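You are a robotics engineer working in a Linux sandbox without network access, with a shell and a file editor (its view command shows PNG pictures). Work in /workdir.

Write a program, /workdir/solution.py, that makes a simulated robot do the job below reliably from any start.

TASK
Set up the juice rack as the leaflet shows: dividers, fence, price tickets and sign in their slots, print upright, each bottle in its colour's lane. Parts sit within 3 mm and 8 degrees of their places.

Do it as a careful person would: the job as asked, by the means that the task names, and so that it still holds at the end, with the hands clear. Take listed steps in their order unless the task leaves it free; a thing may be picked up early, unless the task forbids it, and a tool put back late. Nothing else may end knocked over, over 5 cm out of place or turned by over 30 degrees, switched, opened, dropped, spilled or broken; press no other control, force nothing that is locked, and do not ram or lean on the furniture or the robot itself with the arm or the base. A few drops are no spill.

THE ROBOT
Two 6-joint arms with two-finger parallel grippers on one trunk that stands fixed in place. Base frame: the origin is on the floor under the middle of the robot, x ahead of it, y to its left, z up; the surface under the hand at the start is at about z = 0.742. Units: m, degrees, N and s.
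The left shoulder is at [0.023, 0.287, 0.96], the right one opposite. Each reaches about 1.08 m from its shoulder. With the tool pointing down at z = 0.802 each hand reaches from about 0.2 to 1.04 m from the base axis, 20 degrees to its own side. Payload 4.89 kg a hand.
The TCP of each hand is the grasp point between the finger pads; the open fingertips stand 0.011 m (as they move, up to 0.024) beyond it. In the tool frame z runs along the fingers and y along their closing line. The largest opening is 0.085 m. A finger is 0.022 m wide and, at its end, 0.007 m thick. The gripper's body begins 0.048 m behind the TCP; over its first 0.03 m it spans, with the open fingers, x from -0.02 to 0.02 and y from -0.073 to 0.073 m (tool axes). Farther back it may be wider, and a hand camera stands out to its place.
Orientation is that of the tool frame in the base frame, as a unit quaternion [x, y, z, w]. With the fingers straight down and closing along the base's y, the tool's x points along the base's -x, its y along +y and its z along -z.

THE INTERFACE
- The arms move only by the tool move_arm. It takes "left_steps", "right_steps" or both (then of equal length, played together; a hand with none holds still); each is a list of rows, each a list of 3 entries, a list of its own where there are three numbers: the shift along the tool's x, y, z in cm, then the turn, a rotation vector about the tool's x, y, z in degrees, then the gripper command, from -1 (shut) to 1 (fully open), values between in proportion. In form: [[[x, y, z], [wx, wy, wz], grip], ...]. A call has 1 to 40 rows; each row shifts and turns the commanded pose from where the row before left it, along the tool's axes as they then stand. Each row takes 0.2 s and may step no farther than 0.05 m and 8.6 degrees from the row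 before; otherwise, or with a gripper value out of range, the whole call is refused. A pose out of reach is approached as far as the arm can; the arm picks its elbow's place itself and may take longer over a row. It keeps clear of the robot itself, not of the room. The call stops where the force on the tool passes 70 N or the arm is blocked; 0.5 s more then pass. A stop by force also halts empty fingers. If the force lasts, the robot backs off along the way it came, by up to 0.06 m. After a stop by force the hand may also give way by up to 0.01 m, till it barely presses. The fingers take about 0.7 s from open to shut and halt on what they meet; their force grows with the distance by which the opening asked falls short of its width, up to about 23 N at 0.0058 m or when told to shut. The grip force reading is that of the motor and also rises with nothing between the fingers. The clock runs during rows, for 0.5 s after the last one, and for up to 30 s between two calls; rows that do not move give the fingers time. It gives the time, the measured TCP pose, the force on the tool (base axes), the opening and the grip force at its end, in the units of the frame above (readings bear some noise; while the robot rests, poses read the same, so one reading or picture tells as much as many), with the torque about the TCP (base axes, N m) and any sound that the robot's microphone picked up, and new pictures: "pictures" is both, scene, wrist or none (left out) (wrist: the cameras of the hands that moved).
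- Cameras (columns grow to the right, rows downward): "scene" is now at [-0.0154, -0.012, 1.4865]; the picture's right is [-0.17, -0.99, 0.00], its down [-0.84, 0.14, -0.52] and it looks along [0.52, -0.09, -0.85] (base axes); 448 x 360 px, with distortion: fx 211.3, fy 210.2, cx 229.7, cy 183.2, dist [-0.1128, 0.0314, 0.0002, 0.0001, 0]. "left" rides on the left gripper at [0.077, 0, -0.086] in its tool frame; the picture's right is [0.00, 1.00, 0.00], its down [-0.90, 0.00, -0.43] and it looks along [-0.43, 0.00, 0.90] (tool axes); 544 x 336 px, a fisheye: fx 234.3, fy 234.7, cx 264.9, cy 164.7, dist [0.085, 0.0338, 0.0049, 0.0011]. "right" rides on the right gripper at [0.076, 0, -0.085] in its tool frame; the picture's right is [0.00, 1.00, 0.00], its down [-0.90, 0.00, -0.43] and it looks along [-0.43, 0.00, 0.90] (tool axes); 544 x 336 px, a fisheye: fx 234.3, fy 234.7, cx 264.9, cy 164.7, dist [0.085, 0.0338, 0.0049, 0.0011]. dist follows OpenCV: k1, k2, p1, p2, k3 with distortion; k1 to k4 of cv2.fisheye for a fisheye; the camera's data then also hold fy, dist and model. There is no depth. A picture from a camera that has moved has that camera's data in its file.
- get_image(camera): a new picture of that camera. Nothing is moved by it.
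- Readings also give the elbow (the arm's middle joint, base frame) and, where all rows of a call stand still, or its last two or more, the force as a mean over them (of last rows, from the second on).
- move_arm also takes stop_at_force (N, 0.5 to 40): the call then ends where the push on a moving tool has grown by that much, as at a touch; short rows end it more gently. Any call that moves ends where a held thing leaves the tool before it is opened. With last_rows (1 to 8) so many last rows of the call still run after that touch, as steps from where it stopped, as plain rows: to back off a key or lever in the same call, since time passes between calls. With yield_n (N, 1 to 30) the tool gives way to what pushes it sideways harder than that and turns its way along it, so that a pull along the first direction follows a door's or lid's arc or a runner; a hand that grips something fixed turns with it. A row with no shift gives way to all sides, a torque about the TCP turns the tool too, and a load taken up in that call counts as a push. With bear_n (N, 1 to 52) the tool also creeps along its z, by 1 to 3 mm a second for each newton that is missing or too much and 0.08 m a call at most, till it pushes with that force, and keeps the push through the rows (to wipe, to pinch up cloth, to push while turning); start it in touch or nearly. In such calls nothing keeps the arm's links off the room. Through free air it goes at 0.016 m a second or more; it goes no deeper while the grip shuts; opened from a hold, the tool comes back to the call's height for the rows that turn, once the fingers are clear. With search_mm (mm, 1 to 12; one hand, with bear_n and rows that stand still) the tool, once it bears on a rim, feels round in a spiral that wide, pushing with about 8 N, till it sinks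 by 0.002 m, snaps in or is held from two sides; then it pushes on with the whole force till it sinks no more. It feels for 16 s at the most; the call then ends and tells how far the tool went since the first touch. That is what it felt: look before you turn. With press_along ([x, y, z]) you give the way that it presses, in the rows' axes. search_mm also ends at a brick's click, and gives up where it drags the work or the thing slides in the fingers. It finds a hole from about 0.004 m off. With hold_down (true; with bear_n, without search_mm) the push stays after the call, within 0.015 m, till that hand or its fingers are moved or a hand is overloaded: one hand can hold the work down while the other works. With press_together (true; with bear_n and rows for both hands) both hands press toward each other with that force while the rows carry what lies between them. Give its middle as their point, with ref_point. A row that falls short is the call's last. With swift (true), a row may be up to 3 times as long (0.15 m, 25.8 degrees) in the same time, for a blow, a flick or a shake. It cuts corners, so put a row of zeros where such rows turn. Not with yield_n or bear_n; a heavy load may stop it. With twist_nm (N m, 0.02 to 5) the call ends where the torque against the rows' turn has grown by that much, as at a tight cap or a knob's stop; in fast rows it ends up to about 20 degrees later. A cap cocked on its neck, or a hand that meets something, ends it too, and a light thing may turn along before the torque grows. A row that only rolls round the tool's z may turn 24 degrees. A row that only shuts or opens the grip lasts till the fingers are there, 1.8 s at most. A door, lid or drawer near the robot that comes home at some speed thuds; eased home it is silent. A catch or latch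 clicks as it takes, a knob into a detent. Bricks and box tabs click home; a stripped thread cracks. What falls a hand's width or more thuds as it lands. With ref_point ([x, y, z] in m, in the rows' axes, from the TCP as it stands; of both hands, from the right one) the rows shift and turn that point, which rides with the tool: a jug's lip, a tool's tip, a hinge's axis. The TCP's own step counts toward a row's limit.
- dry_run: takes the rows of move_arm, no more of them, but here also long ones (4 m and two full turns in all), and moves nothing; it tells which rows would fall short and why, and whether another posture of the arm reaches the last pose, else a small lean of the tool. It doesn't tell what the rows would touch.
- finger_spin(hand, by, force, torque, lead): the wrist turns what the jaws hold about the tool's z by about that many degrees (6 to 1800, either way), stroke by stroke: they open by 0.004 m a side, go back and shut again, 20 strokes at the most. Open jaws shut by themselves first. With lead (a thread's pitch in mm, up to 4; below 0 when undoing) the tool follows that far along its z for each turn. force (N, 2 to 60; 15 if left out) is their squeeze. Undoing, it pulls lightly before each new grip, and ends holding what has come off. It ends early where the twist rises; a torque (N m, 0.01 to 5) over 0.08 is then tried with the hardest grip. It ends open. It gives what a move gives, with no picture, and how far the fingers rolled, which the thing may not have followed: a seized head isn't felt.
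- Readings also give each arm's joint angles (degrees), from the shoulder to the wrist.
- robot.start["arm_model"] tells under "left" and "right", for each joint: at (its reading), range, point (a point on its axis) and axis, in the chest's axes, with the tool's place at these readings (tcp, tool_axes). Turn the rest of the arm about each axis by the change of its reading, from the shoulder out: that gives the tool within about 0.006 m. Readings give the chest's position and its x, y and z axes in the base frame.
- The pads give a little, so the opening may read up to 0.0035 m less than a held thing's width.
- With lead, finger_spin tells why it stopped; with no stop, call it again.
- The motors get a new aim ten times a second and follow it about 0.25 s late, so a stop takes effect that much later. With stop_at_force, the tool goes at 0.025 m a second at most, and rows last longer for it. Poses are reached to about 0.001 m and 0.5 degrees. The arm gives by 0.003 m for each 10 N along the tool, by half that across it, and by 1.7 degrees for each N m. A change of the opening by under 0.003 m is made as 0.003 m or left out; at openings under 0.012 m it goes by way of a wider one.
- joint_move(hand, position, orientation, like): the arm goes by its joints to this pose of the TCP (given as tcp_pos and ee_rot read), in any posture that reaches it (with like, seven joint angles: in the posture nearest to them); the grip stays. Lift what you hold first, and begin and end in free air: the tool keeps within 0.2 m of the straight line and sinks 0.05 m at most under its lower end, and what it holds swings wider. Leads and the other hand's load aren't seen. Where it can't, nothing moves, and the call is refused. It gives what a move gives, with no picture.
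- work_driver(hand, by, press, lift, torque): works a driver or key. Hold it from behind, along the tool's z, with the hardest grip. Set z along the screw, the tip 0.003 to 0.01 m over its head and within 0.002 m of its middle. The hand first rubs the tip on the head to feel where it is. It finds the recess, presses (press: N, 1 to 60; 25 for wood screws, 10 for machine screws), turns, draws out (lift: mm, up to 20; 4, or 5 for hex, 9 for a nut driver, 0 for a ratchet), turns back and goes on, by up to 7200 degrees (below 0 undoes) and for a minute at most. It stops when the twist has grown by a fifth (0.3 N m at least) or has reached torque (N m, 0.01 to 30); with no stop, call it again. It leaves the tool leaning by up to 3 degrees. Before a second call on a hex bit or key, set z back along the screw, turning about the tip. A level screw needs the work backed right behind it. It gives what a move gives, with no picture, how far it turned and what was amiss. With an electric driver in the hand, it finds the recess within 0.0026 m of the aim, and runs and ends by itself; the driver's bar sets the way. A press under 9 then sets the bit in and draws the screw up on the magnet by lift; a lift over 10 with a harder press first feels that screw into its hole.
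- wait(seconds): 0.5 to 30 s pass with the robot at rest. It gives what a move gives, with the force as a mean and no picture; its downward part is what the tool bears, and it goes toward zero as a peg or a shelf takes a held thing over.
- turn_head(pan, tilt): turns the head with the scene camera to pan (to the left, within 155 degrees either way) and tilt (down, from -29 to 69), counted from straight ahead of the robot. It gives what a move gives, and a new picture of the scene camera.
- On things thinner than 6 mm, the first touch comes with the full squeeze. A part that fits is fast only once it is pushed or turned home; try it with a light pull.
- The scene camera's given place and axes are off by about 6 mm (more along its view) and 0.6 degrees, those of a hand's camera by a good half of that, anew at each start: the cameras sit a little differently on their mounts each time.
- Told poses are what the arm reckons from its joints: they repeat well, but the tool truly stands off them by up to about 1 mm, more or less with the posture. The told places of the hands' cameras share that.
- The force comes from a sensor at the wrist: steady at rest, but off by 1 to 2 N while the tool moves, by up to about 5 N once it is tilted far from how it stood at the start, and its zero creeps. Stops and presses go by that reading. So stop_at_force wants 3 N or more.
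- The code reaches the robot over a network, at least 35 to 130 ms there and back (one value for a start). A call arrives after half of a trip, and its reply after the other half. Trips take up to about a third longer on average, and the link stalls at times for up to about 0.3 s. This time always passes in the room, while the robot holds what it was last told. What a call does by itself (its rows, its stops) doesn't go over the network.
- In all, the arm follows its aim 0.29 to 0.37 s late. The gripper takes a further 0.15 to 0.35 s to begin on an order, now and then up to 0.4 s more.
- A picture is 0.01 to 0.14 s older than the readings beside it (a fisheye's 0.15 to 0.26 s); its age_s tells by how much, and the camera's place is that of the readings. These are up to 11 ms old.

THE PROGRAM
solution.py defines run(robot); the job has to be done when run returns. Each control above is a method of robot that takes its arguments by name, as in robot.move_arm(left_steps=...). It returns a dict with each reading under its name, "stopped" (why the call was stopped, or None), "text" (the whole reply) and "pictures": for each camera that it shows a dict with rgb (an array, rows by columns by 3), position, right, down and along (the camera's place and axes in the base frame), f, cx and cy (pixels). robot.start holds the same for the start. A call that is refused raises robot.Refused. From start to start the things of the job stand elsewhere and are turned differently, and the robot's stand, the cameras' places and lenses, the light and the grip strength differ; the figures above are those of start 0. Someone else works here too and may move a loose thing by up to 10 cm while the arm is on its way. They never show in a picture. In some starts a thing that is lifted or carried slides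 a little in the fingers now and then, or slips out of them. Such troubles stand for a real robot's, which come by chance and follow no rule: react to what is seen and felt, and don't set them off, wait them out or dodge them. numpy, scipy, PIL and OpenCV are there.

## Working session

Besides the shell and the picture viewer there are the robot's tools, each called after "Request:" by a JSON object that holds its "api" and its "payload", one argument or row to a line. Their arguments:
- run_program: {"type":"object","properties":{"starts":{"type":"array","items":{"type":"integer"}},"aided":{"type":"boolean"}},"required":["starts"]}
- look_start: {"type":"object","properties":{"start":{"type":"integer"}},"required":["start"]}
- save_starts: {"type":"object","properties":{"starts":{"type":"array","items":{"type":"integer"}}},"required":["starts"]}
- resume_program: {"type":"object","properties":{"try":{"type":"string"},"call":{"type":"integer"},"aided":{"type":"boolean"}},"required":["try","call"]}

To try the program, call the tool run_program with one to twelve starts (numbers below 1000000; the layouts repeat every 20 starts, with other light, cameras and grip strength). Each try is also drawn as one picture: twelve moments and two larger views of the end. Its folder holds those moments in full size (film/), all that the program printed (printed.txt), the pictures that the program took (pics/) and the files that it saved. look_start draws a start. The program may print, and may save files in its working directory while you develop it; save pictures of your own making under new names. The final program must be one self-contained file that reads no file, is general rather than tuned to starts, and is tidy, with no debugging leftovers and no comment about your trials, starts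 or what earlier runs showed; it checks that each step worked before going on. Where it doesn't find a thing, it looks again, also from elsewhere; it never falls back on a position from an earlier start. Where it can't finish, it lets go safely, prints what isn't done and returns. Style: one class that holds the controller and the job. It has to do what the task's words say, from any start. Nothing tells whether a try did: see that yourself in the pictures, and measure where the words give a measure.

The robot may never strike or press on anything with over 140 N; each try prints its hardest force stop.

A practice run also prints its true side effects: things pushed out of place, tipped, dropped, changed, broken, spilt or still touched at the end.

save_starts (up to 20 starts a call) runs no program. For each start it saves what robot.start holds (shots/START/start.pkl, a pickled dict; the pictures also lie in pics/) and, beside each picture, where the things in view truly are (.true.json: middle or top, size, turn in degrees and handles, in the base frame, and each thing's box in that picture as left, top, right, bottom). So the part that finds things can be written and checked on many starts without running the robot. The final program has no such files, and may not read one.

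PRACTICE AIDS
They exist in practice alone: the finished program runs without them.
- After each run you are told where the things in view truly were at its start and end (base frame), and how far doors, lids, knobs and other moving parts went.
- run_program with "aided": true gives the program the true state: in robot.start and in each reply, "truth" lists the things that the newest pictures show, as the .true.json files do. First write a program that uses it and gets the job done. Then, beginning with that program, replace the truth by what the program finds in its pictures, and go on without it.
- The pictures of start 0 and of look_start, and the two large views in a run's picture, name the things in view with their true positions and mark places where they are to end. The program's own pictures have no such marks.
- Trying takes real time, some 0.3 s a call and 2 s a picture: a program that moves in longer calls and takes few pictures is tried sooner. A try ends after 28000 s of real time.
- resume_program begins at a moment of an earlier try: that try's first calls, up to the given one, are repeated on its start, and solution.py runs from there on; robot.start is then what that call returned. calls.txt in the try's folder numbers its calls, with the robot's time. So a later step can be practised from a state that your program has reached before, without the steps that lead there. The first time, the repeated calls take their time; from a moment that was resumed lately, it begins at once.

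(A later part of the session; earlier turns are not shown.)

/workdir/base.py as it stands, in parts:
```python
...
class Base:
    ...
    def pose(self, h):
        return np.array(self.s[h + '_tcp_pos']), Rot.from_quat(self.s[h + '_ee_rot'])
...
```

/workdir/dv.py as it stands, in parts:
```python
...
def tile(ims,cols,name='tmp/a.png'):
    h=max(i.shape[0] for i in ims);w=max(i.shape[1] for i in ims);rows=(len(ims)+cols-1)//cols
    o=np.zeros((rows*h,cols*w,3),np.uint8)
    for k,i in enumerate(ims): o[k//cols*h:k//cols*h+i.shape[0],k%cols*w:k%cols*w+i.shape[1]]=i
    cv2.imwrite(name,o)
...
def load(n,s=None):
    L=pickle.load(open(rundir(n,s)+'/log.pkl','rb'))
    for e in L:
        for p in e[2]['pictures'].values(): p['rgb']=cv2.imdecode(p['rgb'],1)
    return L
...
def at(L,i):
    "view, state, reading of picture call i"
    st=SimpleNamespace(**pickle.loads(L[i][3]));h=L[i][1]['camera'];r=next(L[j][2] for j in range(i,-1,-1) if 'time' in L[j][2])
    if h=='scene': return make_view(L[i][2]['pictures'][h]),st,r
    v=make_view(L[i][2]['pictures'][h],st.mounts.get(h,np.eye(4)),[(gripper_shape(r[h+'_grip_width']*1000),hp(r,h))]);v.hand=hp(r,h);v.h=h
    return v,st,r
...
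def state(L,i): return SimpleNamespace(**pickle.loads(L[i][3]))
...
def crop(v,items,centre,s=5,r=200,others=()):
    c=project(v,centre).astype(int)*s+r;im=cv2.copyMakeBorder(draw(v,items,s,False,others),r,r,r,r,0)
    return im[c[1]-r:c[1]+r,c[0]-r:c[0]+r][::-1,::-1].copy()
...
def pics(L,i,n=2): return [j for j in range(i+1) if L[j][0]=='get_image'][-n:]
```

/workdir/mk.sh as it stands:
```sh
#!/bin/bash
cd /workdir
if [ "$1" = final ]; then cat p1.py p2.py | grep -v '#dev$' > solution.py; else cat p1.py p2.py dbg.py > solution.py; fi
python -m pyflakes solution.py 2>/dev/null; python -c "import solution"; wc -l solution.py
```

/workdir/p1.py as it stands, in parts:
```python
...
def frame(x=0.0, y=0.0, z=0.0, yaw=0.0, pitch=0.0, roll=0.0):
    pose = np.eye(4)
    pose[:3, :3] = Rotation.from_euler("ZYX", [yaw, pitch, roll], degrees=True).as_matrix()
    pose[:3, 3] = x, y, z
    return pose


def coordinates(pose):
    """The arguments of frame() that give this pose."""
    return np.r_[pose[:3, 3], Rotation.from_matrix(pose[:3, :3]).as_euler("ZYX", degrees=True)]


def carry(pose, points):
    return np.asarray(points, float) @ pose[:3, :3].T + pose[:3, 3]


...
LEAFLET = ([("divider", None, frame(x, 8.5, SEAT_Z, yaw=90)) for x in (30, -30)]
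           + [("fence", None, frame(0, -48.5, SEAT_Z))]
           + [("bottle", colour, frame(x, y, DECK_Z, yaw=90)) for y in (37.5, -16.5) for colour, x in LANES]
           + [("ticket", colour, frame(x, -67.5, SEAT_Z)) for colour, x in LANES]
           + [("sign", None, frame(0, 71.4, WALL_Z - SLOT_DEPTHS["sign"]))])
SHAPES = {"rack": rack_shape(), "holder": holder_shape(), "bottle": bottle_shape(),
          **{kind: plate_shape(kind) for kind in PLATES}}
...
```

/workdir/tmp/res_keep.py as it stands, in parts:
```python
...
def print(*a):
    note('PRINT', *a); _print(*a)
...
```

View /workdir/runs/034_start89/film.png

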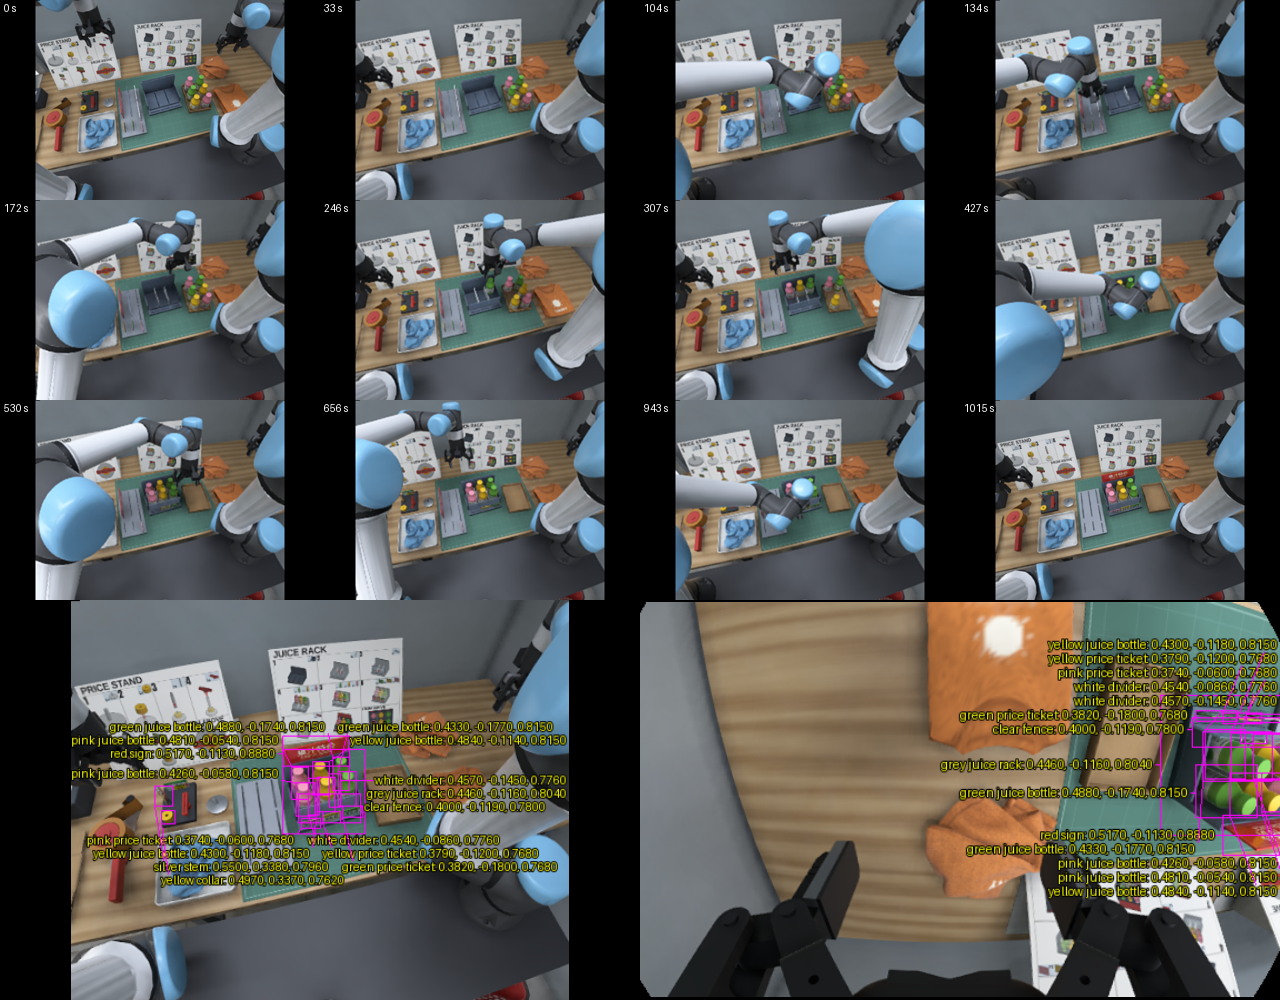

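```bash
cd /workdir && cat > me.py <<'E'
"end errors from typed truth: start rack(x y yaw) sign fence div div ticketP ticketY ticketG P P Y Y G G"
import sys
from p1 import *
names=[('sign',None),('fence',None),('divider',None),('divider',None),('ticket','pink'),('ticket','yellow'),('ticket','green')]+[('bottle',c) for c in('pink','yellow','green') for _ in (0,1)]
for l in sys.stdin:
    v=np.array(l.split(),float)
    if not len(v): continue
    R=frame(v[1],v[2],0,v[3]);P=v[4:].reshape(-1,2);out=[]
    for (k,c),p in zip(names,P):
        q=carry(inv(R),(*p,0))[:2]
        out.append(min(norm(q-pl[:2,3]) for kk,cc,pl in LEAFLET if (kk,cc)==(k,c)))
    print(int(v[0]),len(out),np.round(out,1),'max',round(max(out),1))
E
python me.py <<E
80 497 -22 -6 506 48 492 -71 528 -17 468 -10 430 -84 490 -89 549 -98 436 -31 442 21 502 15 494 -38 561 9 555 -45
81 385 -30 -22 412 36 367 -76 416 -33 360 -11 304 -70 359 -94 415 -117 323 -23 343 27 379 -46 399 5 455 -18 435 -69
82 539 -24 100 469 -37 587 -16 524 4 535 -55 617 -71 605 -13 594 46 565 -80 512 -91 501 -31 554 -21 491 28 544 38
83 452 -87 75 382 -68 498 -99 450 -56 435 -114 501 -162 516 -104 532 -46 452 -150 401 -136 468 -92 415 -79 483 -33 431 -20
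84 583 1 169 569 -69 593 49 551 -2 611 -13 655 56 596 67 537 79 646 6 635 -47 586 18 576 -35 527 30 517 -25
85 440 -32 -14 458 37 429 -79 472 -30 414 -16 366 -84 424 -99 482 -113 378 -34 391 19 436 -48 449 5 494 -63 507 -9
86 489 -109 -2 492 -38 488 -158 520 -101 459 -99 427 -177 488 -178 547 -178 427 -124 430 -70 490 -71 488 -126 548 -128 551 -74
87 493 -1 -88 564 0 444 -3 503 -31 501 29 423 56 424 -4 426 -64 529 59 475 59 476 -2 532 0 479 -62 532 -61
88 371 68 99 301 56 419 75 358 96 367 36 449 19 440 78 430 137 344 3 396 11 388 71 334 62 379 129 325 120
89 446 -116 -87 517 -113 400 -119 457 -145 454 -86 374 -60 379 -120 382 -180 426 -58 481 -54 484 -114 430 -118 433 -177 488 -174
E
ls runs/034_start89/pics | grep png | tr '\n' ' '; cat runs/034_start89/pics/424_left.json; grep -c . runs/034_start89/calls.txt; sed -n 190,300p runs/034_start89/calls.txt | awk '{printf "%s %s %s | ", $1,$2,substr($4,1,1)}'
```

```text
80 13 [1.8 0.8 0.4 0.4 1.2 0.1 2.7 1.2 0.9 1.1 1.3 0.4 0.3] max 2.7
81 13 [0.3 1.  0.4 0.4 0.1 1.6 2.  0.3 0.5 0.7 0.2 0.4 1.3] max 2.0
82 13 [0.7 0.5 1.4 0.8 1.2 0.9 1.3 0.7 1.5 1.2 1.3 0.9 0.8] max 1.5
83 13 [1.2 1.  1.6 1.  0.8 1.3 0.9 0.9 1.1 0.7 1.9 0.6 0.7] max 1.9
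84 13 [0.4 0.8 1.  0.2 0.3 0.3 0.3 1.  0.4 0.8 0.8 1.4 0.6] max 1.4
85 13 [0.8 0.7 1.3 1.2 1.2 1.5 1.  0.5 0.2 0.  0.6 0.5 1.2] max 1.5
86 13 [0.6 0.9 0.9 0.6 2.7 2.1 0.7 1.6 0.7 0.6 0.7 0.6 0.8] max 2.7
87 13 [1.5 0.6 0.6 0.6 0.8 1.7 1.8 1.4 0.8 0.7 1.6 0.6 1.5] max 1.8
88 13 [1.  0.6 0.3 1.1 2.  2.4 1.9 0.7 0.8 0.8 0.1 1.4 1.5] max 2.4
89 13 [0.8 2.5 1.1 1.2 1.5 0.6 0.6 1.1 0.7 0.6 1.2 0.4 1.4] max 2.5
000_left.png 000_right.png 000_scene.png 003_right.png 006_right.png 009_right.png 011_right.png 014_right.png 018_left.png 021_left.png 023_left.png 026_left.png 029_left.png 031_left.png 033_left.png 036_left.png 043_left.png 046_left.png 056_left.png 058_left.png 061_left.png 067_left.png 070_left.png 079_left.png 082_left.png 084_left.png 090_left.png 093_left.png 102_left.png 104_left.png 108_right.png 114_right.png 116_right.png 123_right.png 125_right.png 131_right.png 133_right.png 140_right.png 142_right.png 148_right.png 150_right.png 156_right.png 159_right.png 164_right.png 167_right.png 173_right.png 175_right.png 181_right.png 183_right.png 190_right.png 192_right.png 197_right.png 200_right.png 206_right.png 209_left.png 215_left.png 217_left.png 226_left.png 228_left.png 230_left.png 236_left.png 238_left.png 247_left.png 249_left.png 251_left.png 253_left.png 256_left.png 258_left.png 260_left.png 262_left.png 264_left.png 267_left.png 269_left.png 271_left.png 273_left.png 276_left.png 278_left.png 280_left.png 282_left.png 284_left.png 286_left.png 289_left.png 291_left.png 293_left.png 296_left.png 298_left.png 300_left.png 302_left.png 304_left.png 307_left.png 309_left.png 311_left.png 313_left.png 316_left.png 318_left.png 320_left.png 322_left.png 324_left.png 326_left.png 329_left.png 331_left.png 333_left.png 335_left.png 337_left.png 339_left.png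 341_left.png 344_left.png 346_left.png 352_left.png 354_left.png 356_left.png 364_left.png 366_left.png 368_left.png 371_left.png 373_left.png 375_left.png 377_left.png 379_left.png 381_left.png 386_left.png 388_left.png 394_left.png 402_left.png 404_left.png 406_left.png 411_left.png 413_left.png 422_left.png 424_left.png {"position": [0.3746, -0.0841, 1.0633], "right": [0.9984, 0.0569, -0.0041], "down": [0.0531, -0.9014, 0.4299], "along": [0.0208, -0.4293, -0.9029], "f": 234.3, "cx": 264.9, "cy": 164.7, "fy": 234.7, "dist": [0.085, 0.0338, 0.0049, 0.0011], "model": "fisheye", "age_s": 0.191}376
190 433.1 m | 191 436.0 m | 192 436.0 g | 193 437.6 m | 194 437.6 g | 195 442.6 m | 196 442.7 g | 197 448.7 m | 198 450.2 m | 199 451.6 m | 200 456.7 m | 201 456.8 g | 202 463.1 m | 203 463.2 g | 204 466.8 m | 205 469.3 m | 206 471.3 m | 207 473.0 m | 208 475.3 m | 209 477.2 m | 210 479.0 m | 211 479.1 g | 212 481.2 m | 213 481.3 g | 214 485.9 m | 215 485.9 g | 216 493.4 m | 217 493.4 g | 218 502.3 m | 219 502.4 g | 220 504.5 m | 221 504.5 g | 222 506.6 m | 223 506.7 g | 224 521.7 m | 225 521.8 g | 226 523.9 m | 227 524.0 g | 228 529.8 m | 229 529.9 g | 230 532.6 m | 231 532.6 g | 232 534.7 m | 233 534.8 g | 234 538.6 m | 235 538.7 g | 236 562.0 m | 237 562.1 g | 238 564.6 m | 239 564.6 g | 240 566.7 m | 241 566.8 g | 242 570.7 m | 243 570.8 g | 244 587.5 m | 245 587.5 g | 246 590.2 m | 247 590.3 g | 248 592.3 m | 249 592.4 g | 250 596.3 m | 251 596.3 g | 252 620.9 m | 253 621.0 g | 254 623.7 m | 255 623.7 g | 256 626.0 m | 257 626.1 g | 258 629.9 m | 259 630.0 g | 260 653.9 m | 261 654.0 g | 262 656.4 m | 263 656.5 g | 264 658.6 m | 265 658.6 g | 266 662.5 m | 267 662.6 g | 268 686.9 m | 269 687.0 g | 270 689.6 m | 271 689.7 g | 272 692.0 m | 273 692.0 g | 274 695.9 m | 275 696.0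 g | 276 718.8 m | 277 718.8 g | 278 721.3 m | 279 721.4 g | 280 723.6 m | 281 723.7 g | 282 727.6 m | 283 727.6 g | 284 752.1 m | 285 752.1 g | 286 754.7 m | 287 754.7 g | 288 755.8 m | 289 755.9 g | 290 759.4 m | 291 759.4 g | 292 786.3 m | 293 786.4 g | 294 788.5 m | 295 788.5 g | 296 790.8 m | 297 790.9 g | 298 794.8 m | 299 794.8 g | 300 826.7 m | 
```

```bash
cd /workdir && python - <<'E'
import cv2,numpy as np
ims=[]
for i in (236,238,247,249,256,258,346,352,356,364,366,373):
    im=cv2.imread(f'runs/034_start89/pics/{i:03d}_left.png')[::-1,::-1].copy();im=(255*(im/255)**.8).astype(np.uint8)
    cv2.putText(im,str(i),(5,20),0,.7,(0,255,255),2);ims.append(im)
cv2.imwrite('tmp/a.png',np.vstack([np.hstack(ims[k:k+3]) for k in range(0,12,3)]))
E
sed -n 300,376p runs/034_start89/calls.txt | awk '{printf "%s %s %s | ", $1,$2,substr($4,1,1)}'
```

```text
300 826.7 m | 301 826.8 g | 302 832.9 m | 303 834.2 m | 304 835.9 m | 305 841.6 m | 306 841.6 g | 307 850.5 m | 308 850.5 g | 309 856.9 m | 310 856.9 g | 311 860.5 m | 312 864.5 m | 313 867.1 m | 314 869.2 m | 315 871.4 m | 316 873.5 m | 317 875.8 m | 318 875.8 g | 319 878.0 m | 320 878.0 g | 321 883.9 m | 322 883.9 g | 323 893.7 m | 324 893.8 g | 325 895.9 m | 326 895.9 g | 327 898.0 m | 328 898.1 g | 329 912.2 m | 330 912.2 g | 331 914.6 m | 332 914.7 g | 333 919.7 m | 334 919.7 g | 335 925.7 m | 336 927.0 m | 337 928.5 m | 338 933.7 m | 339 933.8 g | 340 940.1 m | 341 940.2 g | 342 943.4 m | 343 947.3 m | 344 948.6 m | 345 950.4 m | 346 950.5 g | 347 953.9 m | 348 956.4 m | 349 959.0 m | 350 960.8 m | 351 963.0 m | 352 964.9 m | 353 966.8 m | 354 966.8 g | 355 969.2 m | 356 969.2 g | 357 974.7 m | 358 974.8 g | 359 979.9 m | 360 981.4 m | 361 982.9 m | 362 987.8 m | 363 987.8 g | 364 989.6 m | 365 989.6 g | 366 994.6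 m | 367 997.1 m | 368 1000.0 m | 369 1001.7 m | 370 1003.0 m | 371 1004.3 m | 372 1006.9 m | 373 1007.0 g | 374 1009.3 m | 375 1009.4 g | 376 1014.7 m | 
```

View /workdir/tmp/a.png

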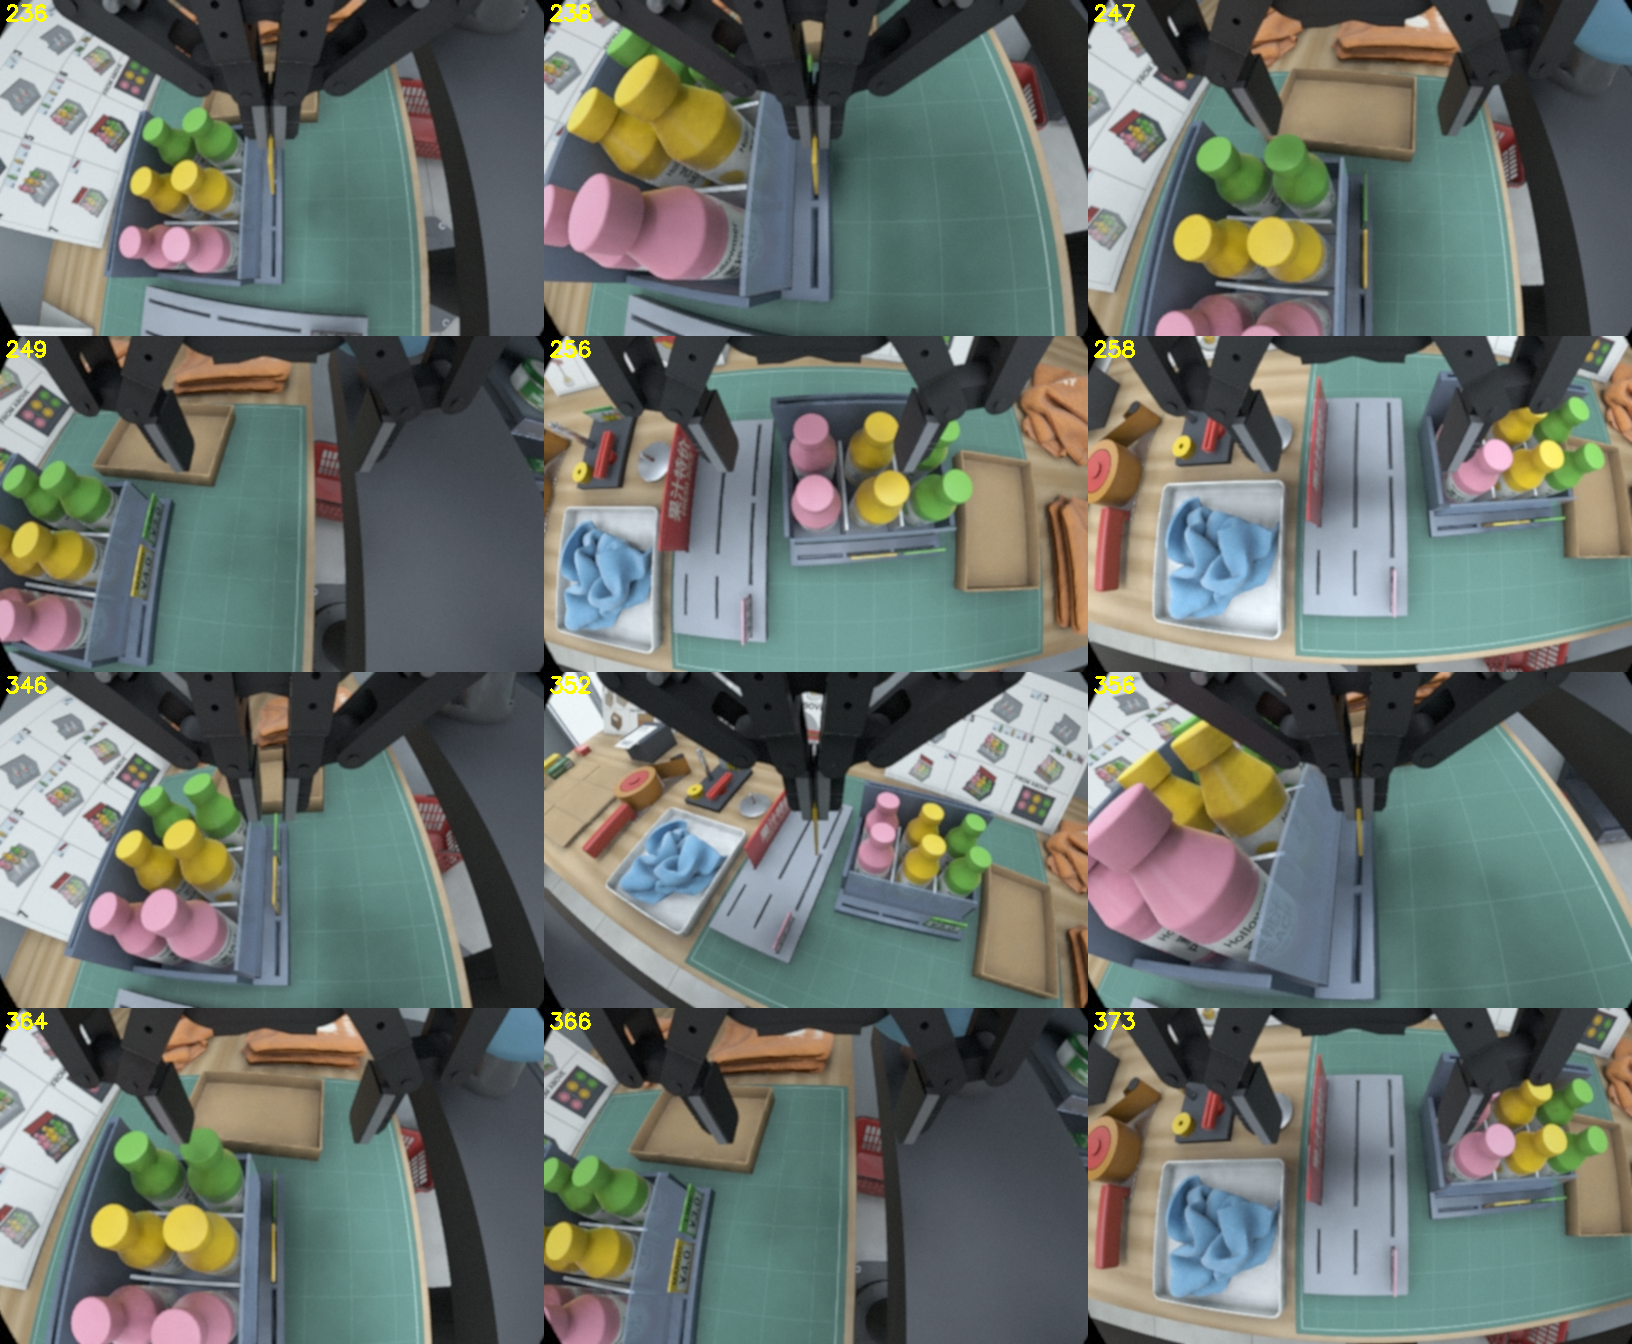

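```bash
cd /workdir && ./mk.sh
```

```text
1307 solution.py
```

Request:
{"api": "run_program", "payload": {
  "starts": [86,89],
  "aided": true
}}

```text
start 86: the program ran to its end; ended at 602 s after 264 calls; force stops 0; side effects: none; picture: runs/035_start86/film.png
truly, at the start (base frame, m): grey juice rack middle [0.489, -0.109, 0.804], turned -2.0 degrees; red sign middle [0.626, 0.152, 0.781], turned -3.0 degrees; clear fence middle [0.624, 0.107, 0.779], turned -3.0 degrees; white divider middle [0.659, 0.06, 0.775], turned -3.0 degrees; white divider middle [0.546, 0.066, 0.775], turned -3.0 degrees; pink price ticket middle [0.457, 0.071, 0.767], turned -3.0 degrees; yellow price ticket middle [0.481, 0.16, 0.767], turned -3.0 degrees; green price ticket middle [0.479, 0.115, 0.767], turned -3.0 degrees; pink juice bottle middle [0.589, -0.239, 0.803], turned -107.0 degrees; pink juice bottle middle [0.463, -0.306, 0.803], turned -98.0 degrees; yellow juice bottle middle [0.526, -0.306, 0.803], turned -90.0 degrees; yellow juice bottle middle [0.463, -0.24, 0.803], turned -64.0 degrees; green juice bottle middle [0.589, -0.305, 0.803], turned -73.0 degrees; green juice bottle middle [0.526, -0.24, 0.803], turned -81.0 degrees; bottle tray middle [0.526, -0.273, 0.756], turned -90.0 degrees; grey parts holder middle [0.574, 0.11, 0.75], turned -93.0 degrees
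truly, at the end (base frame, m): grey juice rack middle [0.489, -0.109, 0.804], turned -2.0 degrees; red sign middle [0.492, -0.038, 0.888], turned -2.0 degrees; clear fence middle [0.488, -0.158, 0.78], turned -2.0 degrees; white divider middle [0.519, -0.101, 0.776], turned 89.0 degrees; white divider middle [0.46, -0.099, 0.776], turned 88.0 degrees; pink price ticket middle [0.427, -0.177, 0.768], turned -2.0 degrees; yellow price ticket middle [0.488, -0.177, 0.768], turned -2.0 degrees; green price ticket middle [0.548, -0.178, 0.768], turned -2.0 degrees; pink juice bottle middle [0.429, -0.124, 0.815], turned -107.0 degrees; pink juice bottle middle [0.43, -0.069, 0.815], turned -98.0 degrees; yellow juice bottle middle [0.49, -0.072, 0.815], turned -90.0 degrees; yellow juice bottle middle [0.488, -0.127, 0.815], turned -64.0 degrees; green juice bottle middle [0.551, -0.074, 0.815], turned -73.0 degrees; green juice bottle middle [0.548, -0.128, 0.815], turned -81.0 degrees; silver stem middle [0.65, 0.388, 0.796], turned 90.0 degrees; folded orange t-shirt middle [0.449, -0.475, 0.771], turned -89.0 degrees
real 1002

start 89: the program ran to its end; ended at 1993 s after 647 calls; force stops 0; side effects: none; picture: runs/035_start89/film.png
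truly, at the start (base frame, m): grey juice rack middle [0.45, -0.117, 0.804], turned -87.0 degrees; red sign middle [0.469, 0.115, 0.781], turned 0.0 degrees; clear fence middle [0.469, 0.07, 0.779], turned 0.0 degrees; white divider middle [0.507, 0.025, 0.775], turned 0.0 degrees; white divider middle [0.394, 0.025, 0.775], turned 0.0 degrees; pink price ticket middle [0.304, 0.025, 0.767], turned 0.0 degrees; yellow price ticket middle [0.324, 0.115, 0.767], turned 0.0 degrees; green price ticket middle [0.324, 0.07, 0.767], turned 0.0 degrees; pink juice bottle middle [0.485, -0.286, 0.803], turned -111.0 degrees; pink juice bottle middle [0.355, -0.343, 0.803], turned -102.0 degrees; yellow juice bottle middle [0.418, -0.348, 0.803], turned -94.0 degrees; yellow juice bottle middle [0.359, -0.277, 0.803], turned -68.0 degrees; green juice bottle middle [0.481, -0.352, 0.803], turned -77.0 degrees; green juice bottle middle [0.422, -0.282, 0.803], turned -85.0 degrees; orange t-shirt middle [0.631, -0.53, 0.762], its own corners (two of the hem, then the upper outer ends) [[0.581, -0.553, 0.743], [0.635, -0.524, 0.742], [0.664, -0.592, 0.741], [0.587, -0.415, 0.741]], the middle of its top edge [0.676, -0.495, 0.742], 22% lying open; folded orange t-shirt middle [0.349, -0.525, 0.771], turned -89.0 degrees
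truly, at the end (base frame, m): grey juice rack middle [0.45, -0.117, 0.804], turned -87.0 degrees; red sign middle [0.521, -0.113, 0.888], turned -87.0 degrees; clear fence middle [0.402, -0.119, 0.78], turned -87.0 degrees; white divider middle [0.461, -0.146, 0.776], turned 3.0 degrees; white divider middle [0.457, -0.086, 0.776], turned 3.0 degrees; pink price ticket middle [0.378, -0.061, 0.768], turned -87.0 degrees; yellow price ticket middle [0.381, -0.121, 0.768], turned -87.0 degrees; green price ticket middle [0.385, -0.181, 0.768], turned -87.0 degrees; pink juice bottle middle [0.43, -0.059, 0.815], turned -111.0 degrees; pink juice bottle middle [0.485, -0.054, 0.815], turned -102.0 degrees; yellow juice bottle middle [0.488, -0.115, 0.815], turned -94.0 degrees; yellow juice bottle middle [0.433, -0.118, 0.815], turned -68.0 degrees; green juice bottle middle [0.437, -0.177, 0.815], turned -77.0 degrees; green juice bottle middle [0.491, -0.174, 0.815], turned -85.0 degrees; silver stem middle [0.55, 0.338, 0.796], turned 90.0 degrees; yellow collar middle [0.497, 0.337, 0.762], turned 90.0 degrees
green ticket: it is not seen sitting in its place
green ticket: no green ticket is in sight
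green ticket: it is not seen sitting in its place
green ticket: it is not seen sitting in its place
green ticket: it is not seen sitting in its place
real 3400
```

```bash
cd /workdir; awk -F'[][]' '$2>=175' runs/035_start89/notes.txt | grep -v "track\|survey rack" | cut -c1-200 | head -150
```

```text
[175] green ticket grip 6.0 [ 0.    0.76 52.23  0.    0.   -0.95] 11.73
[177] green ticket seen [-0.25  0.01 -0.   -0.04  0.   -0.13] 0.53 0.2 None
[179]    width 2.2
[184]       above None [ 5.71 19.88] [-0.9, 0.4, 1.0] TRUE [ -3.5 -11.6  27. ] 16 [0.773, 0.818] 0
[185] STOP stopped in row 16 (left hand): the force on the tool changed by as much as was asked; the commanded pose now l
[185]       floor None [3.62 0.14] [-1.4, -0.4, 1.2] TRUE [-1.1 -4.7  9. ] 16 [0.754, 0.799] 0
[186] STOP stopped in row 8 (left hand): the force on the tool changed by as much as was asked; the commanded pose now li
[186]       end True [0.93 0.18] [-1.3, 1.3, 0.2] TRUE [ 1.9 -4.9  9. ] 16 [0.754, 0.799] 0
[187] STOP stopped in row 9 (left hand): the force on the tool changed by as much as was asked; the commanded pose now li
[187]       down True [ 4.37 -3.87] [-1.3, 0.3, 0.3] TRUE [-0.  -3.8  5. ] 15 [0.752, 0.794] 0
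[193] TEXT left hand out of reach, approached as far as the arm can: row 4 (row 4: the arm would meet the other arm; short by 0.025 m and 0.0 degrees)
[194]    check [ 0.22 -1.21  0.05 -0.04 -0.   -0.31] 0.68 0.6 True None TRUE [-0.1 -0.9  0. ] 5 [0.747, 0.789]
[194] PRINT green ticket: it is not seen sitting in its place
[204] holder [418.06  70.08 741.98  -0.02   0.     0.  ] 0.67
[204]    sign [-0.01 -0.98  0.06  0.11  0.   -1.45] 0.66 0.63 None
[204]    ticket [-0.08  1.09  0.05 -0.01  0.    1.99] 0.59 0.51 pink
[204]    ticket [ 1.2  -0.73  0.    0.01  0.    0.1 ] 0.28 0.0 None
[204]    ticket [ 0.19 -1.07  0.05  0.02  0.   -2.05] 0.66 0.55 yellow
[207] TEXT left hand out of reach, approached as far as the arm can: row 4 (row 4: the arm would meet the other arm; short by 0.029 m and 0.0 degrees)
[208]    check [-0.33 -0.02  5.5  -0.04 -0.    4.72] 0.68 0.68 False None TRUE [-0.1 -1.1  0. ] 5 [0.747, 0.789]
[209] TEXT left hand out of reach, approached as far as the arm can: row 1 (row 1: the arm would meet the other arm; short by 0.008 m and 5.0 degrees)
[216] seek [ 374.  -180.9  758. ] <159>
[224] seek [418.06  70.08 758.  ] <0>
[232] seek [ 449.65 -116.86  758.  ] <138>
[240] seek [ 301.67 -136.67  758.  ] <190> [ 376.3  -179.99  743.42   93.67   -1.12   11.91] TRUE [-1.1 -3.3  4.9] 5 [0.747, 0.789]
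[248] seek [ 541.67 -136.67  758.  ] <98>
[256] seek [301.67  53.33 758.  ] <0>
[264] seek [541.67  53.33 758.  ] <0>
[269] TEXT left hand out of reach, approached as far as the arm can: row 2 (row 2: the arm would meet the other arm; short by 0.012 m and 3.0 degrees)
[272] seek [ 301.67 -326.67  758.  ] <0>
[280] seek [ 541.67 -326.67  758.  ] <66>
[280] PRINT green ticket: no green ticket is in sight
[288] holder [418.12  69.92 742.05  -0.04   0.     0.  ] 0.65
[288]    sign [ 0.06 -0.64  0.02  0.04  0.   -0.63] 0.6 0.52 None
[288]    ticket [ 0.11  0.59 -0.   -0.02  0.    0.59] 0.65 0.54 pink
[288]    ticket [ 0.11  0.97  0.04 -0.04  0.    3.05] 0.33 0.0 None
[288]    ticket [ 0.16 -1.07  0.05  0.01  0.   -1.9 ] 0.66 0.52 yellow
[291] TEXT left hand out of reach, approached as far as the arm can: row 4 (row 4: the arm would meet the other arm; short by 0.035 m and 0.0 degrees)
[292]    check [  5.37   0.     5.01  -0.87 -12.09   4.52] 0.56 0.47 False None TRUE [-4.7 -0.7  0. ] 5 [0.747, 0.789]
[300] seek [ 374.  -180.9  758. ] <161>
[308] seek [418.12  69.92 758.  ] <0>
[316] seek [ 449.79 -121.66  758.  ] <143>
[324] seek [ 301.67 -136.67  758.  ] <196> [ 386.96 -181.7   744.95  -86.38   -1.14    5.47] TRUE [-0.4  0.3  2.1] 5 [0.747, 0.789]
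[324] green ticket grip -5.78 [23.08 -1.87 48.16  2.12 39.95  3.31] 1.98
[326] green ticket seen [-0.02  0.21  0.   -0.04  0.   -0.13] 0.59 0.0 None
[328]    width 2.2
[333]       above None [ 5.72 18.64] [-1.8, 0.3, -0.9] TRUE [ -4.9 -10.   29. ] 16 [0.774, 0.82] 0
[334] STOP stopped in row 13 (left hand): the force on the tool changed by as much as was asked; the commanded pose now l
[334]       floor None [3.41 1.92] [-1.9, 0.7, 0.1] TRUE [-2.6 -6.1 13. ] 16 [0.758, 0.803] 0
[335]       end False [-7.98  1.89] [-2.0, 1.3, 1.8] TRUE [ 9.3 -6.8 12. ] 16 [0.758, 0.803] 0
[338]       above None [ 4.11 18.16] [-1.6, 0.2, -1.0] TRUE [ -3.  -10.2  28. ] 16 [0.774, 0.819] 0.7
[339] STOP stopped in row 13 (left hand): the force on the tool changed by as much as was asked; the commanded pose now l
[339]       floor None [3.25 1.98] [-1.7, 0.4, 0.1] TRUE [-2.8 -5.2 13. ] 16 [0.758, 0.803] 0.7
[340]       end False [-7.96  1.56] [-1.9, 0.3, -1.0] TRUE [ 9.2 -5.9 12. ] 16 [0.758, 0.803] 0.7
[343]       above None [ 4.46 18.55] [-1.6, 0.1, -1.3] TRUE [ -3.2 -12.5  28. ] 16 [0.774, 0.819] -0.7
[344] STOP stopped in row 13 (left hand): the force on the tool changed by as much as was asked; the commanded pose now l
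[344]       floor None [3.65 2.14] [-1.6, 0.4, 0.2] TRUE [-2.9 -6.5 13. ] 16 [0.758, 0.803] -0.7
[345]       end False [-8.84  2.01] [-2.3, 1.3, -0.9] TRUE [ 9.1 -7.2 13. ] 16 [0.758, 0.803] -0.7
[348]       above None [ 3.3  18.05] [-2.0, 0.5, -1.3] TRUE [-2.  -9.3 29. ] 16 [0.774, 0.819] 1.4
[349] STOP stopped in row 16 (left hand): the force on the tool changed by as much as was asked; the commanded pose now l
[349]       floor None [ 4.93 -4.66] [-2.2, 1.0, -1.1] TRUE [-3.7 -4.2  6. ] 15 [0.752, 0.797] 1.4
[350] STOP stopped in row 4 (left hand): the force on the tool changed by as much as was asked; the commanded pose now li
[350]       end True [ 4.73 -4.24] [-2.4, 1.1, -0.1] TRUE [-3.7 -4.2  7. ] 16 [0.752, 0.798] 1.4
[351] STOP stopped in row 8 (left hand): the force on the tool changed by as much as was asked; the commanded pose now li
[351]       down True [ 7.55 -4.59] [-2.4, 0.9, -0.9] TRUE [-4.6 -3.1  5. ] 15 [0.752, 0.794] 1.4
[354]       above None [ 4.89 20.21] [-1.3, 0.8, -1.4] TRUE [ -4.2 -12.5  30. ] 16 [0.775, 0.821] -1.4
[355] STOP stopped in row 13 (left hand): the force on the tool changed by as much as was asked; the commanded pose now l
[355]       floor None [3.78 2.38] [-2.1, 0.1, 0.0] TRUE [-2.9 -7.5 13. ] 16 [0.758, 0.803] -1.4
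[356]       end False [-8.44  2.28] [-1.6, 1.0, -1.2] TRUE [ 9.1 -7.2 12. ] 16 [0.758, 0.803] -1.4
[359]       above None [ 4.16 18.44] [-1.8, -0.1, -1.1] TRUE [ -3.1 -10.6  29. ] 16 [0.774, 0.819] 0
[360] STOP stopped in row 16 (left hand): the force on the tool changed by as much as was asked; the commanded pose now l
[360]       floor None [ 4.66 -4.8 ] [-1.8, 0.7, -2.2] TRUE [-3.7 -4.5  6. ] 16 [0.751, 0.797] 0
[361] STOP stopped in row 4 (left hand): the force on the tool changed by as much as was asked; the commanded pose now li
[361]       end True [ 4.48 -4.14] [-1.5, 0.7, -0.7] TRUE [-3.7 -4.5  7. ] 16 [0.752, 0.798] 0
[362] STOP stopped in row 8 (left hand): the force on the tool changed by as much as was asked; the commanded pose now li
[362]       down True [ 7.57 -4.48] [-1.3, 0.6, -1.2] TRUE [-4.7 -3.5  5. ] 15 [0.752, 0.794] 0
[368] TEXT left hand out of reach, approached as far as the arm can: row 5 (row 5: the arm would meet the other arm; short by 0.035 m and 0.0 degrees)
[369]    check [  4.66   0.05   4.87  -0.85 -12.09   4.78] 0.65 0.55 False green TRUE [-4.8 -0.8  0. ] 5 [0.747, 0.789]
[369] PRINT green ticket: it is not seen sitting in its place
[377] holder [418.06  70.   742.02  -0.02   0.     0.  ] 0.62
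[377]    sign [-0.02 -0.96  0.06  0.14  0.01 -1.35] 0.65 0.59 None
[377]    ticket [ 0.14  0.64 -0.    0.01  0.    0.36] 0.64 0.51 pink
[377]    ticket [ 0.92 -1.31  0.09  0.01  0.   -3.96] 0.24 0.0 None
[377]    ticket [ 0.12 -1.08  0.04  0.01  0.   -1.78] 0.7 0.61 yellow
[380] TEXT left hand out of reach, approached as far as the arm can: row 3 (row 3: the arm would meet the other arm; short by 0.003 m and 0.0 degrees)
[381]    check [ 0.61 -0.62 -0.04 -0.09  0.    3.8 ] 0.6 0.51 True green TRUE [ 0.5 -0.8  0. ] 5 [0.747, 0.789]
[382] TEXT left hand out of reach, approached as far as the arm can: row 2 (row 2: the arm would meet the other arm; short by 0.009 m and 5.0 degrees)
[389] seek [ 376.8 -205.   758. ] <161>
[397] seek [418.06  70.   758.  ] <0>
[405] seek [ 449.44 -116.42  758.  ] <132>
[413] seek [ 301.67 -136.67  758.  ] <131>
[421] seek [ 541.67 -136.67  758.  ] <99>
[429] seek [301.67  53.33 758.  ] <0>
[437] seek [541.67  53.33 758.  ] <0>
[438] TEXT left hand out of reach, approached as far as the arm can: row 16 (row 16: joint 3 at its end (1 is at the shoulder); short by 0.005 m and 1.0 degrees)
[442] TEXT left hand out of reach, approached as far as the arm can: row 3 (row 3: the arm would meet the other arm; short by 0.034 m and 7.0 degrees)
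[445] seek [ 301.67 -326.67  758.  ] <0>
[453] seek [ 541.67 -326.67  758.  ] <72>
[453] green ticket grip -1.79 [20.62 -0.16 49.93  0.12 30.    0.24] 2.03
[455] green ticket seen [-0.25  0.05  0.    0.03  0.   -0.11] 0.78 0.02 None
[457]    width 2.2
[462]       above None [ 4.76 19.75] [-1.5, 0.3, -0.6] TRUE [ -3.  -11.3  27. ] 15 [0.773, 0.817] 0
[463] STOP stopped in row 15 (left hand): the force on the tool changed by as much as was asked; the commanded pose now l
[463]       floor None [3.7 0.1] [-1.4, 0.2, 0.5] TRUE [-2.7 -5.3  9. ] 15 [0.755, 0.799] 0
[464] STOP stopped in row 11 (left hand): the force on the tool changed by as much as was asked; the commanded pose now l
[464]       end True [-0.79  0.26] [-0.6, 1.6, -0.9] TRUE [ 2.4 -4.6  9. ] 16 [0.755, 0.799] 0
[465] STOP stopped in row 9 (left hand): the force on the tool changed by as much as was asked; the commanded pose now li
[465]       down True [ 2.56 -2.46] [-1.0, 1.3, -0.8] TRUE [ 0.4 -3.5  5. ] 15 [0.752, 0.793] 0
[471] TEXT left hand out of reach, approached as far as the arm can: row 4 (row 4: the arm would meet the other arm; short by 0.003 m and 0.0 degrees)
[472]    check [ 0.67 -0.58 -0.04 -0.04  0.    3.5 ] 0.63 0.5 True green TRUE [ 0.3 -0.8  0. ] 5 [0.747, 0.789]
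[472] PRINT green ticket: it is not seen sitting in its place
[480] holder [418.19  69.94 741.98   0.01   0.     0.  ] 0.66
[480]    sign [0.13 0.71 0.01 0.01 0.   0.35] 0.66 0.52 None
[480]    ticket [ 0.13  0.65  0.   -0.05  0.    0.83] 0.63 0.57 pink
[480]    ticket [-2.11 -0.18  5.04 -0.75 10.87 -2.  ] 0.25 0.0 None
[480]    ticket [-0.03  0.59  0.    0.03  0.    0.46] 0.74 0.64 yellow
[483] TEXT left hand out of reach, approached as far as the arm can: row 3 (row 3: the arm would meet the other arm; short by 0.006 m and 0.0 degrees)
[484]    check [ 0.7  -0.12 -0.05 -0.04  0.    4.69] 0.57 0.51 True green TRUE [ 0.4 -0.6  0. ] 5 [0.747, 0.789]
[485] TEXT left hand out of reach, approached as far as the arm can: row 1 (row 1: the arm would meet the other arm; short by 0.008 m and 5.0 degrees)
[492] seek [ 375.2 -202.6  758. ] <166>
[500] seek [418.19  69.94 758.  ] <0>
[508] seek [ 449.32 -116.53  758.  ] <128>
[516] seek [ 301.67 -136.67  758.  ] <93>
[524] seek [ 541.67 -136.67  758.  ] <91>
[532] seek [301.67  53.33 758.  ] <0>
[540] seek [541.67  53.33 758.  ] <0>
[541] TEXT left hand out of reach, approached as far as the arm can: row 15 (row 15: joint 3 at its end (1 is at the shoulder); short by 0.009 m and 1.0 degrees)
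[545] TEXT left hand out of reach, approached as far as the arm can: row 4 (row 4: the arm would meet the other arm; short by 0.027 m and 6.0 degrees)
[547] TEXT left hand out of reach, approached as far as the arm can: row 1 (row 1: the arm would meet the other arm; short by 0.007 m and 6.0 degrees)
[548] seek [ 301.67 -326.67  758.  ] <0>
[556] seek [ 541.67 -326.67  758.  ] <65>
[556] green ticket grip -2.95 [20.62  0.53 49.92 -0.4  30.   -0.79] 1.77
[558] green ticket seen [-0.21  0.12  0.   -0.05  0.   -0.32] 0.85 0.02 green
[560]    width 2.2
[565]       above None [ 5.3  19.84] [-2.2, 0.6, 0.2] TRUE [ -4.2 -10.2  28. ] 15 [0.773, 0.818] 0
[566] STOP stopped in row 15 (left hand): the force on the tool changed by as much as was asked; the commanded pose now l
[566]       floor None [4.   0.38] [-1.9, 0.5, 1.1] TRUE [-2.9 -5.3  9. ] 16 [0.755, 0.799] 0
[567] STOP stopped in row 10 (left hand): the force on the tool changed by as much as was asked; the commanded pose now l
[567]       end True [-0.59  0.77] [-1.4, 1.8, 0.0] TRUE [ 2.1 -4.6  9. ] 16 [0.755, 0.799] 0
[568] STOP stopped in row 9 (left hand): the force on the tool changed by as much as was asked; the commanded pose now li
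[568]       down True [ 2.56 -2.07] [-1.4, 0.9, 0.8] TRUE [ 0.1 -4.5  5. ] 15 [0.752, 0.794] 0
[574] TEXT left hand out of reach, approached as far as the arm can: row 3 (row 3: the arm would meet the other arm; short by 0.006 m and 0.0 degrees)
[575]    check [-0.72  0.2   2.68 -0.42 -6.05  4.36] 0.5 0.41 False green TRUE [ 0.2 -1.   0. ] 5 [0.747, 0.789]
[575] PRINT green ticket: it is not seen sitting in its place
[585] holder [418.07  70.03 742.01  -0.01   0.     0.  ] 0.63
[585]    sign [ 0.05 -1.01  0.07  0.16  0.01 -1.34] 0.65 0.54 None
[585]    ticket [ 0.22  0.53  0.   -0.02  0.    0.77] 0.64 0.5 pink
[585]    ticket [0.48 0.18 2.71 0.42 6.05 3.14] 0.26 0.0 None
[585]    ticket [0.04 0.61 0.   0.   0.   0.46] 0.69 0.55 yellow
[588] TEXT left hand out of reach, approached as far as the arm can: row 4 (row 4: the arm would meet the other arm; short by 0.018 m and 0.0 degrees)
```

```bash
cd /workdir && grep "track\|survey rack\|calib" runs/035_start89/notes.txt | cut -c1-120 | awk -F'[][]' '$2<25 || ($2>=170 && $2<400)'; OMP_NUM_THREADS=1 python - <<E
from dv import *
L=load(35,89);ims=[]
for i in (194,208,381,472,484,575):
    for j in pics(L,i,2):
        v,st,r=at(L,j);st2=state(L,i+1);place=st2.rack.pose@LEAFLET[9][2]
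        print(j,coordinates(v.hand),L[j][2]['pictures']['left']['age_s'],carry(inv(place),v.pose[:3,3]))
        im=crop(v,[(SHAPES['ticket'],place)],carry(place,(0,0,25)),s=5,r=200);cv2.putText(im,str(j),(5,20),0,.7,(0,255,255),2);ims.append(im)
tile(ims,4)
E
```

```text
[3] survey rack [ 449.96 -119.23  739.53  -86.66    0.      0.  ] 0.7 0.89
[5] survey rack [ 449.38 -118.99  740.6   -86.72    0.      0.  ] 0.65 0.82
[11] calib right [0.7, 0.82, 0.73, 0.72] [ 0.17 -0.76 -1.34 -0.2   0.4  -0.21] [ 449.5  -116.3   741.91  -86.48    0.   
[14] survey rack [ 445.2  -117.01  742.59  -86.59    0.      0.  ] 0.74 0.84
[20] calib left [0.75, 0.67, 0.73, 0.65] [-3.64  1.25 -0.04 -0.05  0.1  -0.22] [ 449.33 -116.65  742.02  -86.6     0.   
[174]    track rack [ 0.05  0.04 -0.49 -0.04] 0.78 0.79
[177]    track holder [-0.1  -0.28 -0.57  0.01] 0.68 0.76
[182]    track rack [ 0.05 -0.76 -0.15 -0.03] 0.66 0.75
[184]    track rack [ 0.43  0.71  0.29 -0.07] 0.53 0.66
[192]    track rack [ 0.01 -0.07  0.06  0.2 ] 0.64 0.65
[196] survey rack [447.82 -79.32 744.22 -83.87   0.     0.  ] 0.18 0.27
[198] survey rack [ 449.31 -116.64  741.82  -86.59    0.      0.  ] 0.58 0.72
[206]    track rack [0.24 0.33 0.08 0.22] 0.53 0.62
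[282] survey rack [ 449.14 -122.85  741.85  -86.69    0.      0.  ] 0.44 0.65
[290]    track rack [-1.15  0.72  0.53  0.14] 0.3 0.52
[331]    track rack [ 0.45 -0.47 -0.3  -0.02] 0.37 0.74
[333]    track rack [ 0.46 -0.09  0.31 -0.21] 0.27 0.61
[338]    track rack [0.16 0.05 0.32 0.01] 0.18 0.58
[343]    track rack [0.03 0.27 0.48 0.03] 0.18 0.55
[348]    track rack [-0.09 -0.28  0.23  0.01] 0.2 0.54
[354]    track rack [ 0.07  0.32  0.2  -0.  ] 0.15 0.58
[359]    track rack [-0.04  0.05  0.34  0.01] 0.16 0.57
[367]    track rack [-1.    0.1   0.32  0.25] 0.34 0.54
[371] survey rack [ 449.09 -116.6   742.09  -86.49    0.      0.  ] 0.5 0.61
[379]    track rack [-0.16  0.35  0.45  0.04] 0.51 0.62
192 [ 389.5  -240.2   916.3   -86.6     0.08   -0.08] 0.2 [-16.47  -3.99 256.59]
194 [ 273.4 -232.   916.1  -86.6    0.     0. ] 0.207 [ -31.63 -119.27  256.18]
206 [ 388.5 -230.7  916.4  -86.6    0.     0. ] 0.193 [-26.12  -4.5  256.68]
208 [ 278.5  -237.3   916.5   -86.6    -0.08    0.08] 0.199 [ -26.5  -115.    256.68]
379 [ 388.4  -210.4   916.5   -86.11    0.01   -0.32] 0.191 [-45.53  -3.62 256.9 ]
381 [ 287.5  -246.1   915.9   -86.51    0.08   -0.08] 0.217 [ -15.86 -106.27  256.39]
470 [ 387.   -210.5   915.9   -86.6    -0.      0.16] 0.202 [-46.09  -4.83 256.28]
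472 [ 287.6  -246.6   915.8   -86.51   -0.      0.16] 0.209 [ -16.07 -106.89  256.17]
482 [ 386.8  -201.1   917.    -86.44   -0.24   -0.09] 0.194 [-55.68  -4.28 256.89]
484 [ 289.2  -249.3   916.4   -86.44   -0.01    0.16] 0.219 [ -13.17 -105.18  256.57]
573 [ 386.7  -200.    916.6   -86.68   -0.16   -0.  ] 0.209 [-56.49  -4.37 256.78]
575 [ 290.1  -250.    916.1   -86.68   -0.      0.16] 0.212 [ -12.53 -104.16  256.08]
```

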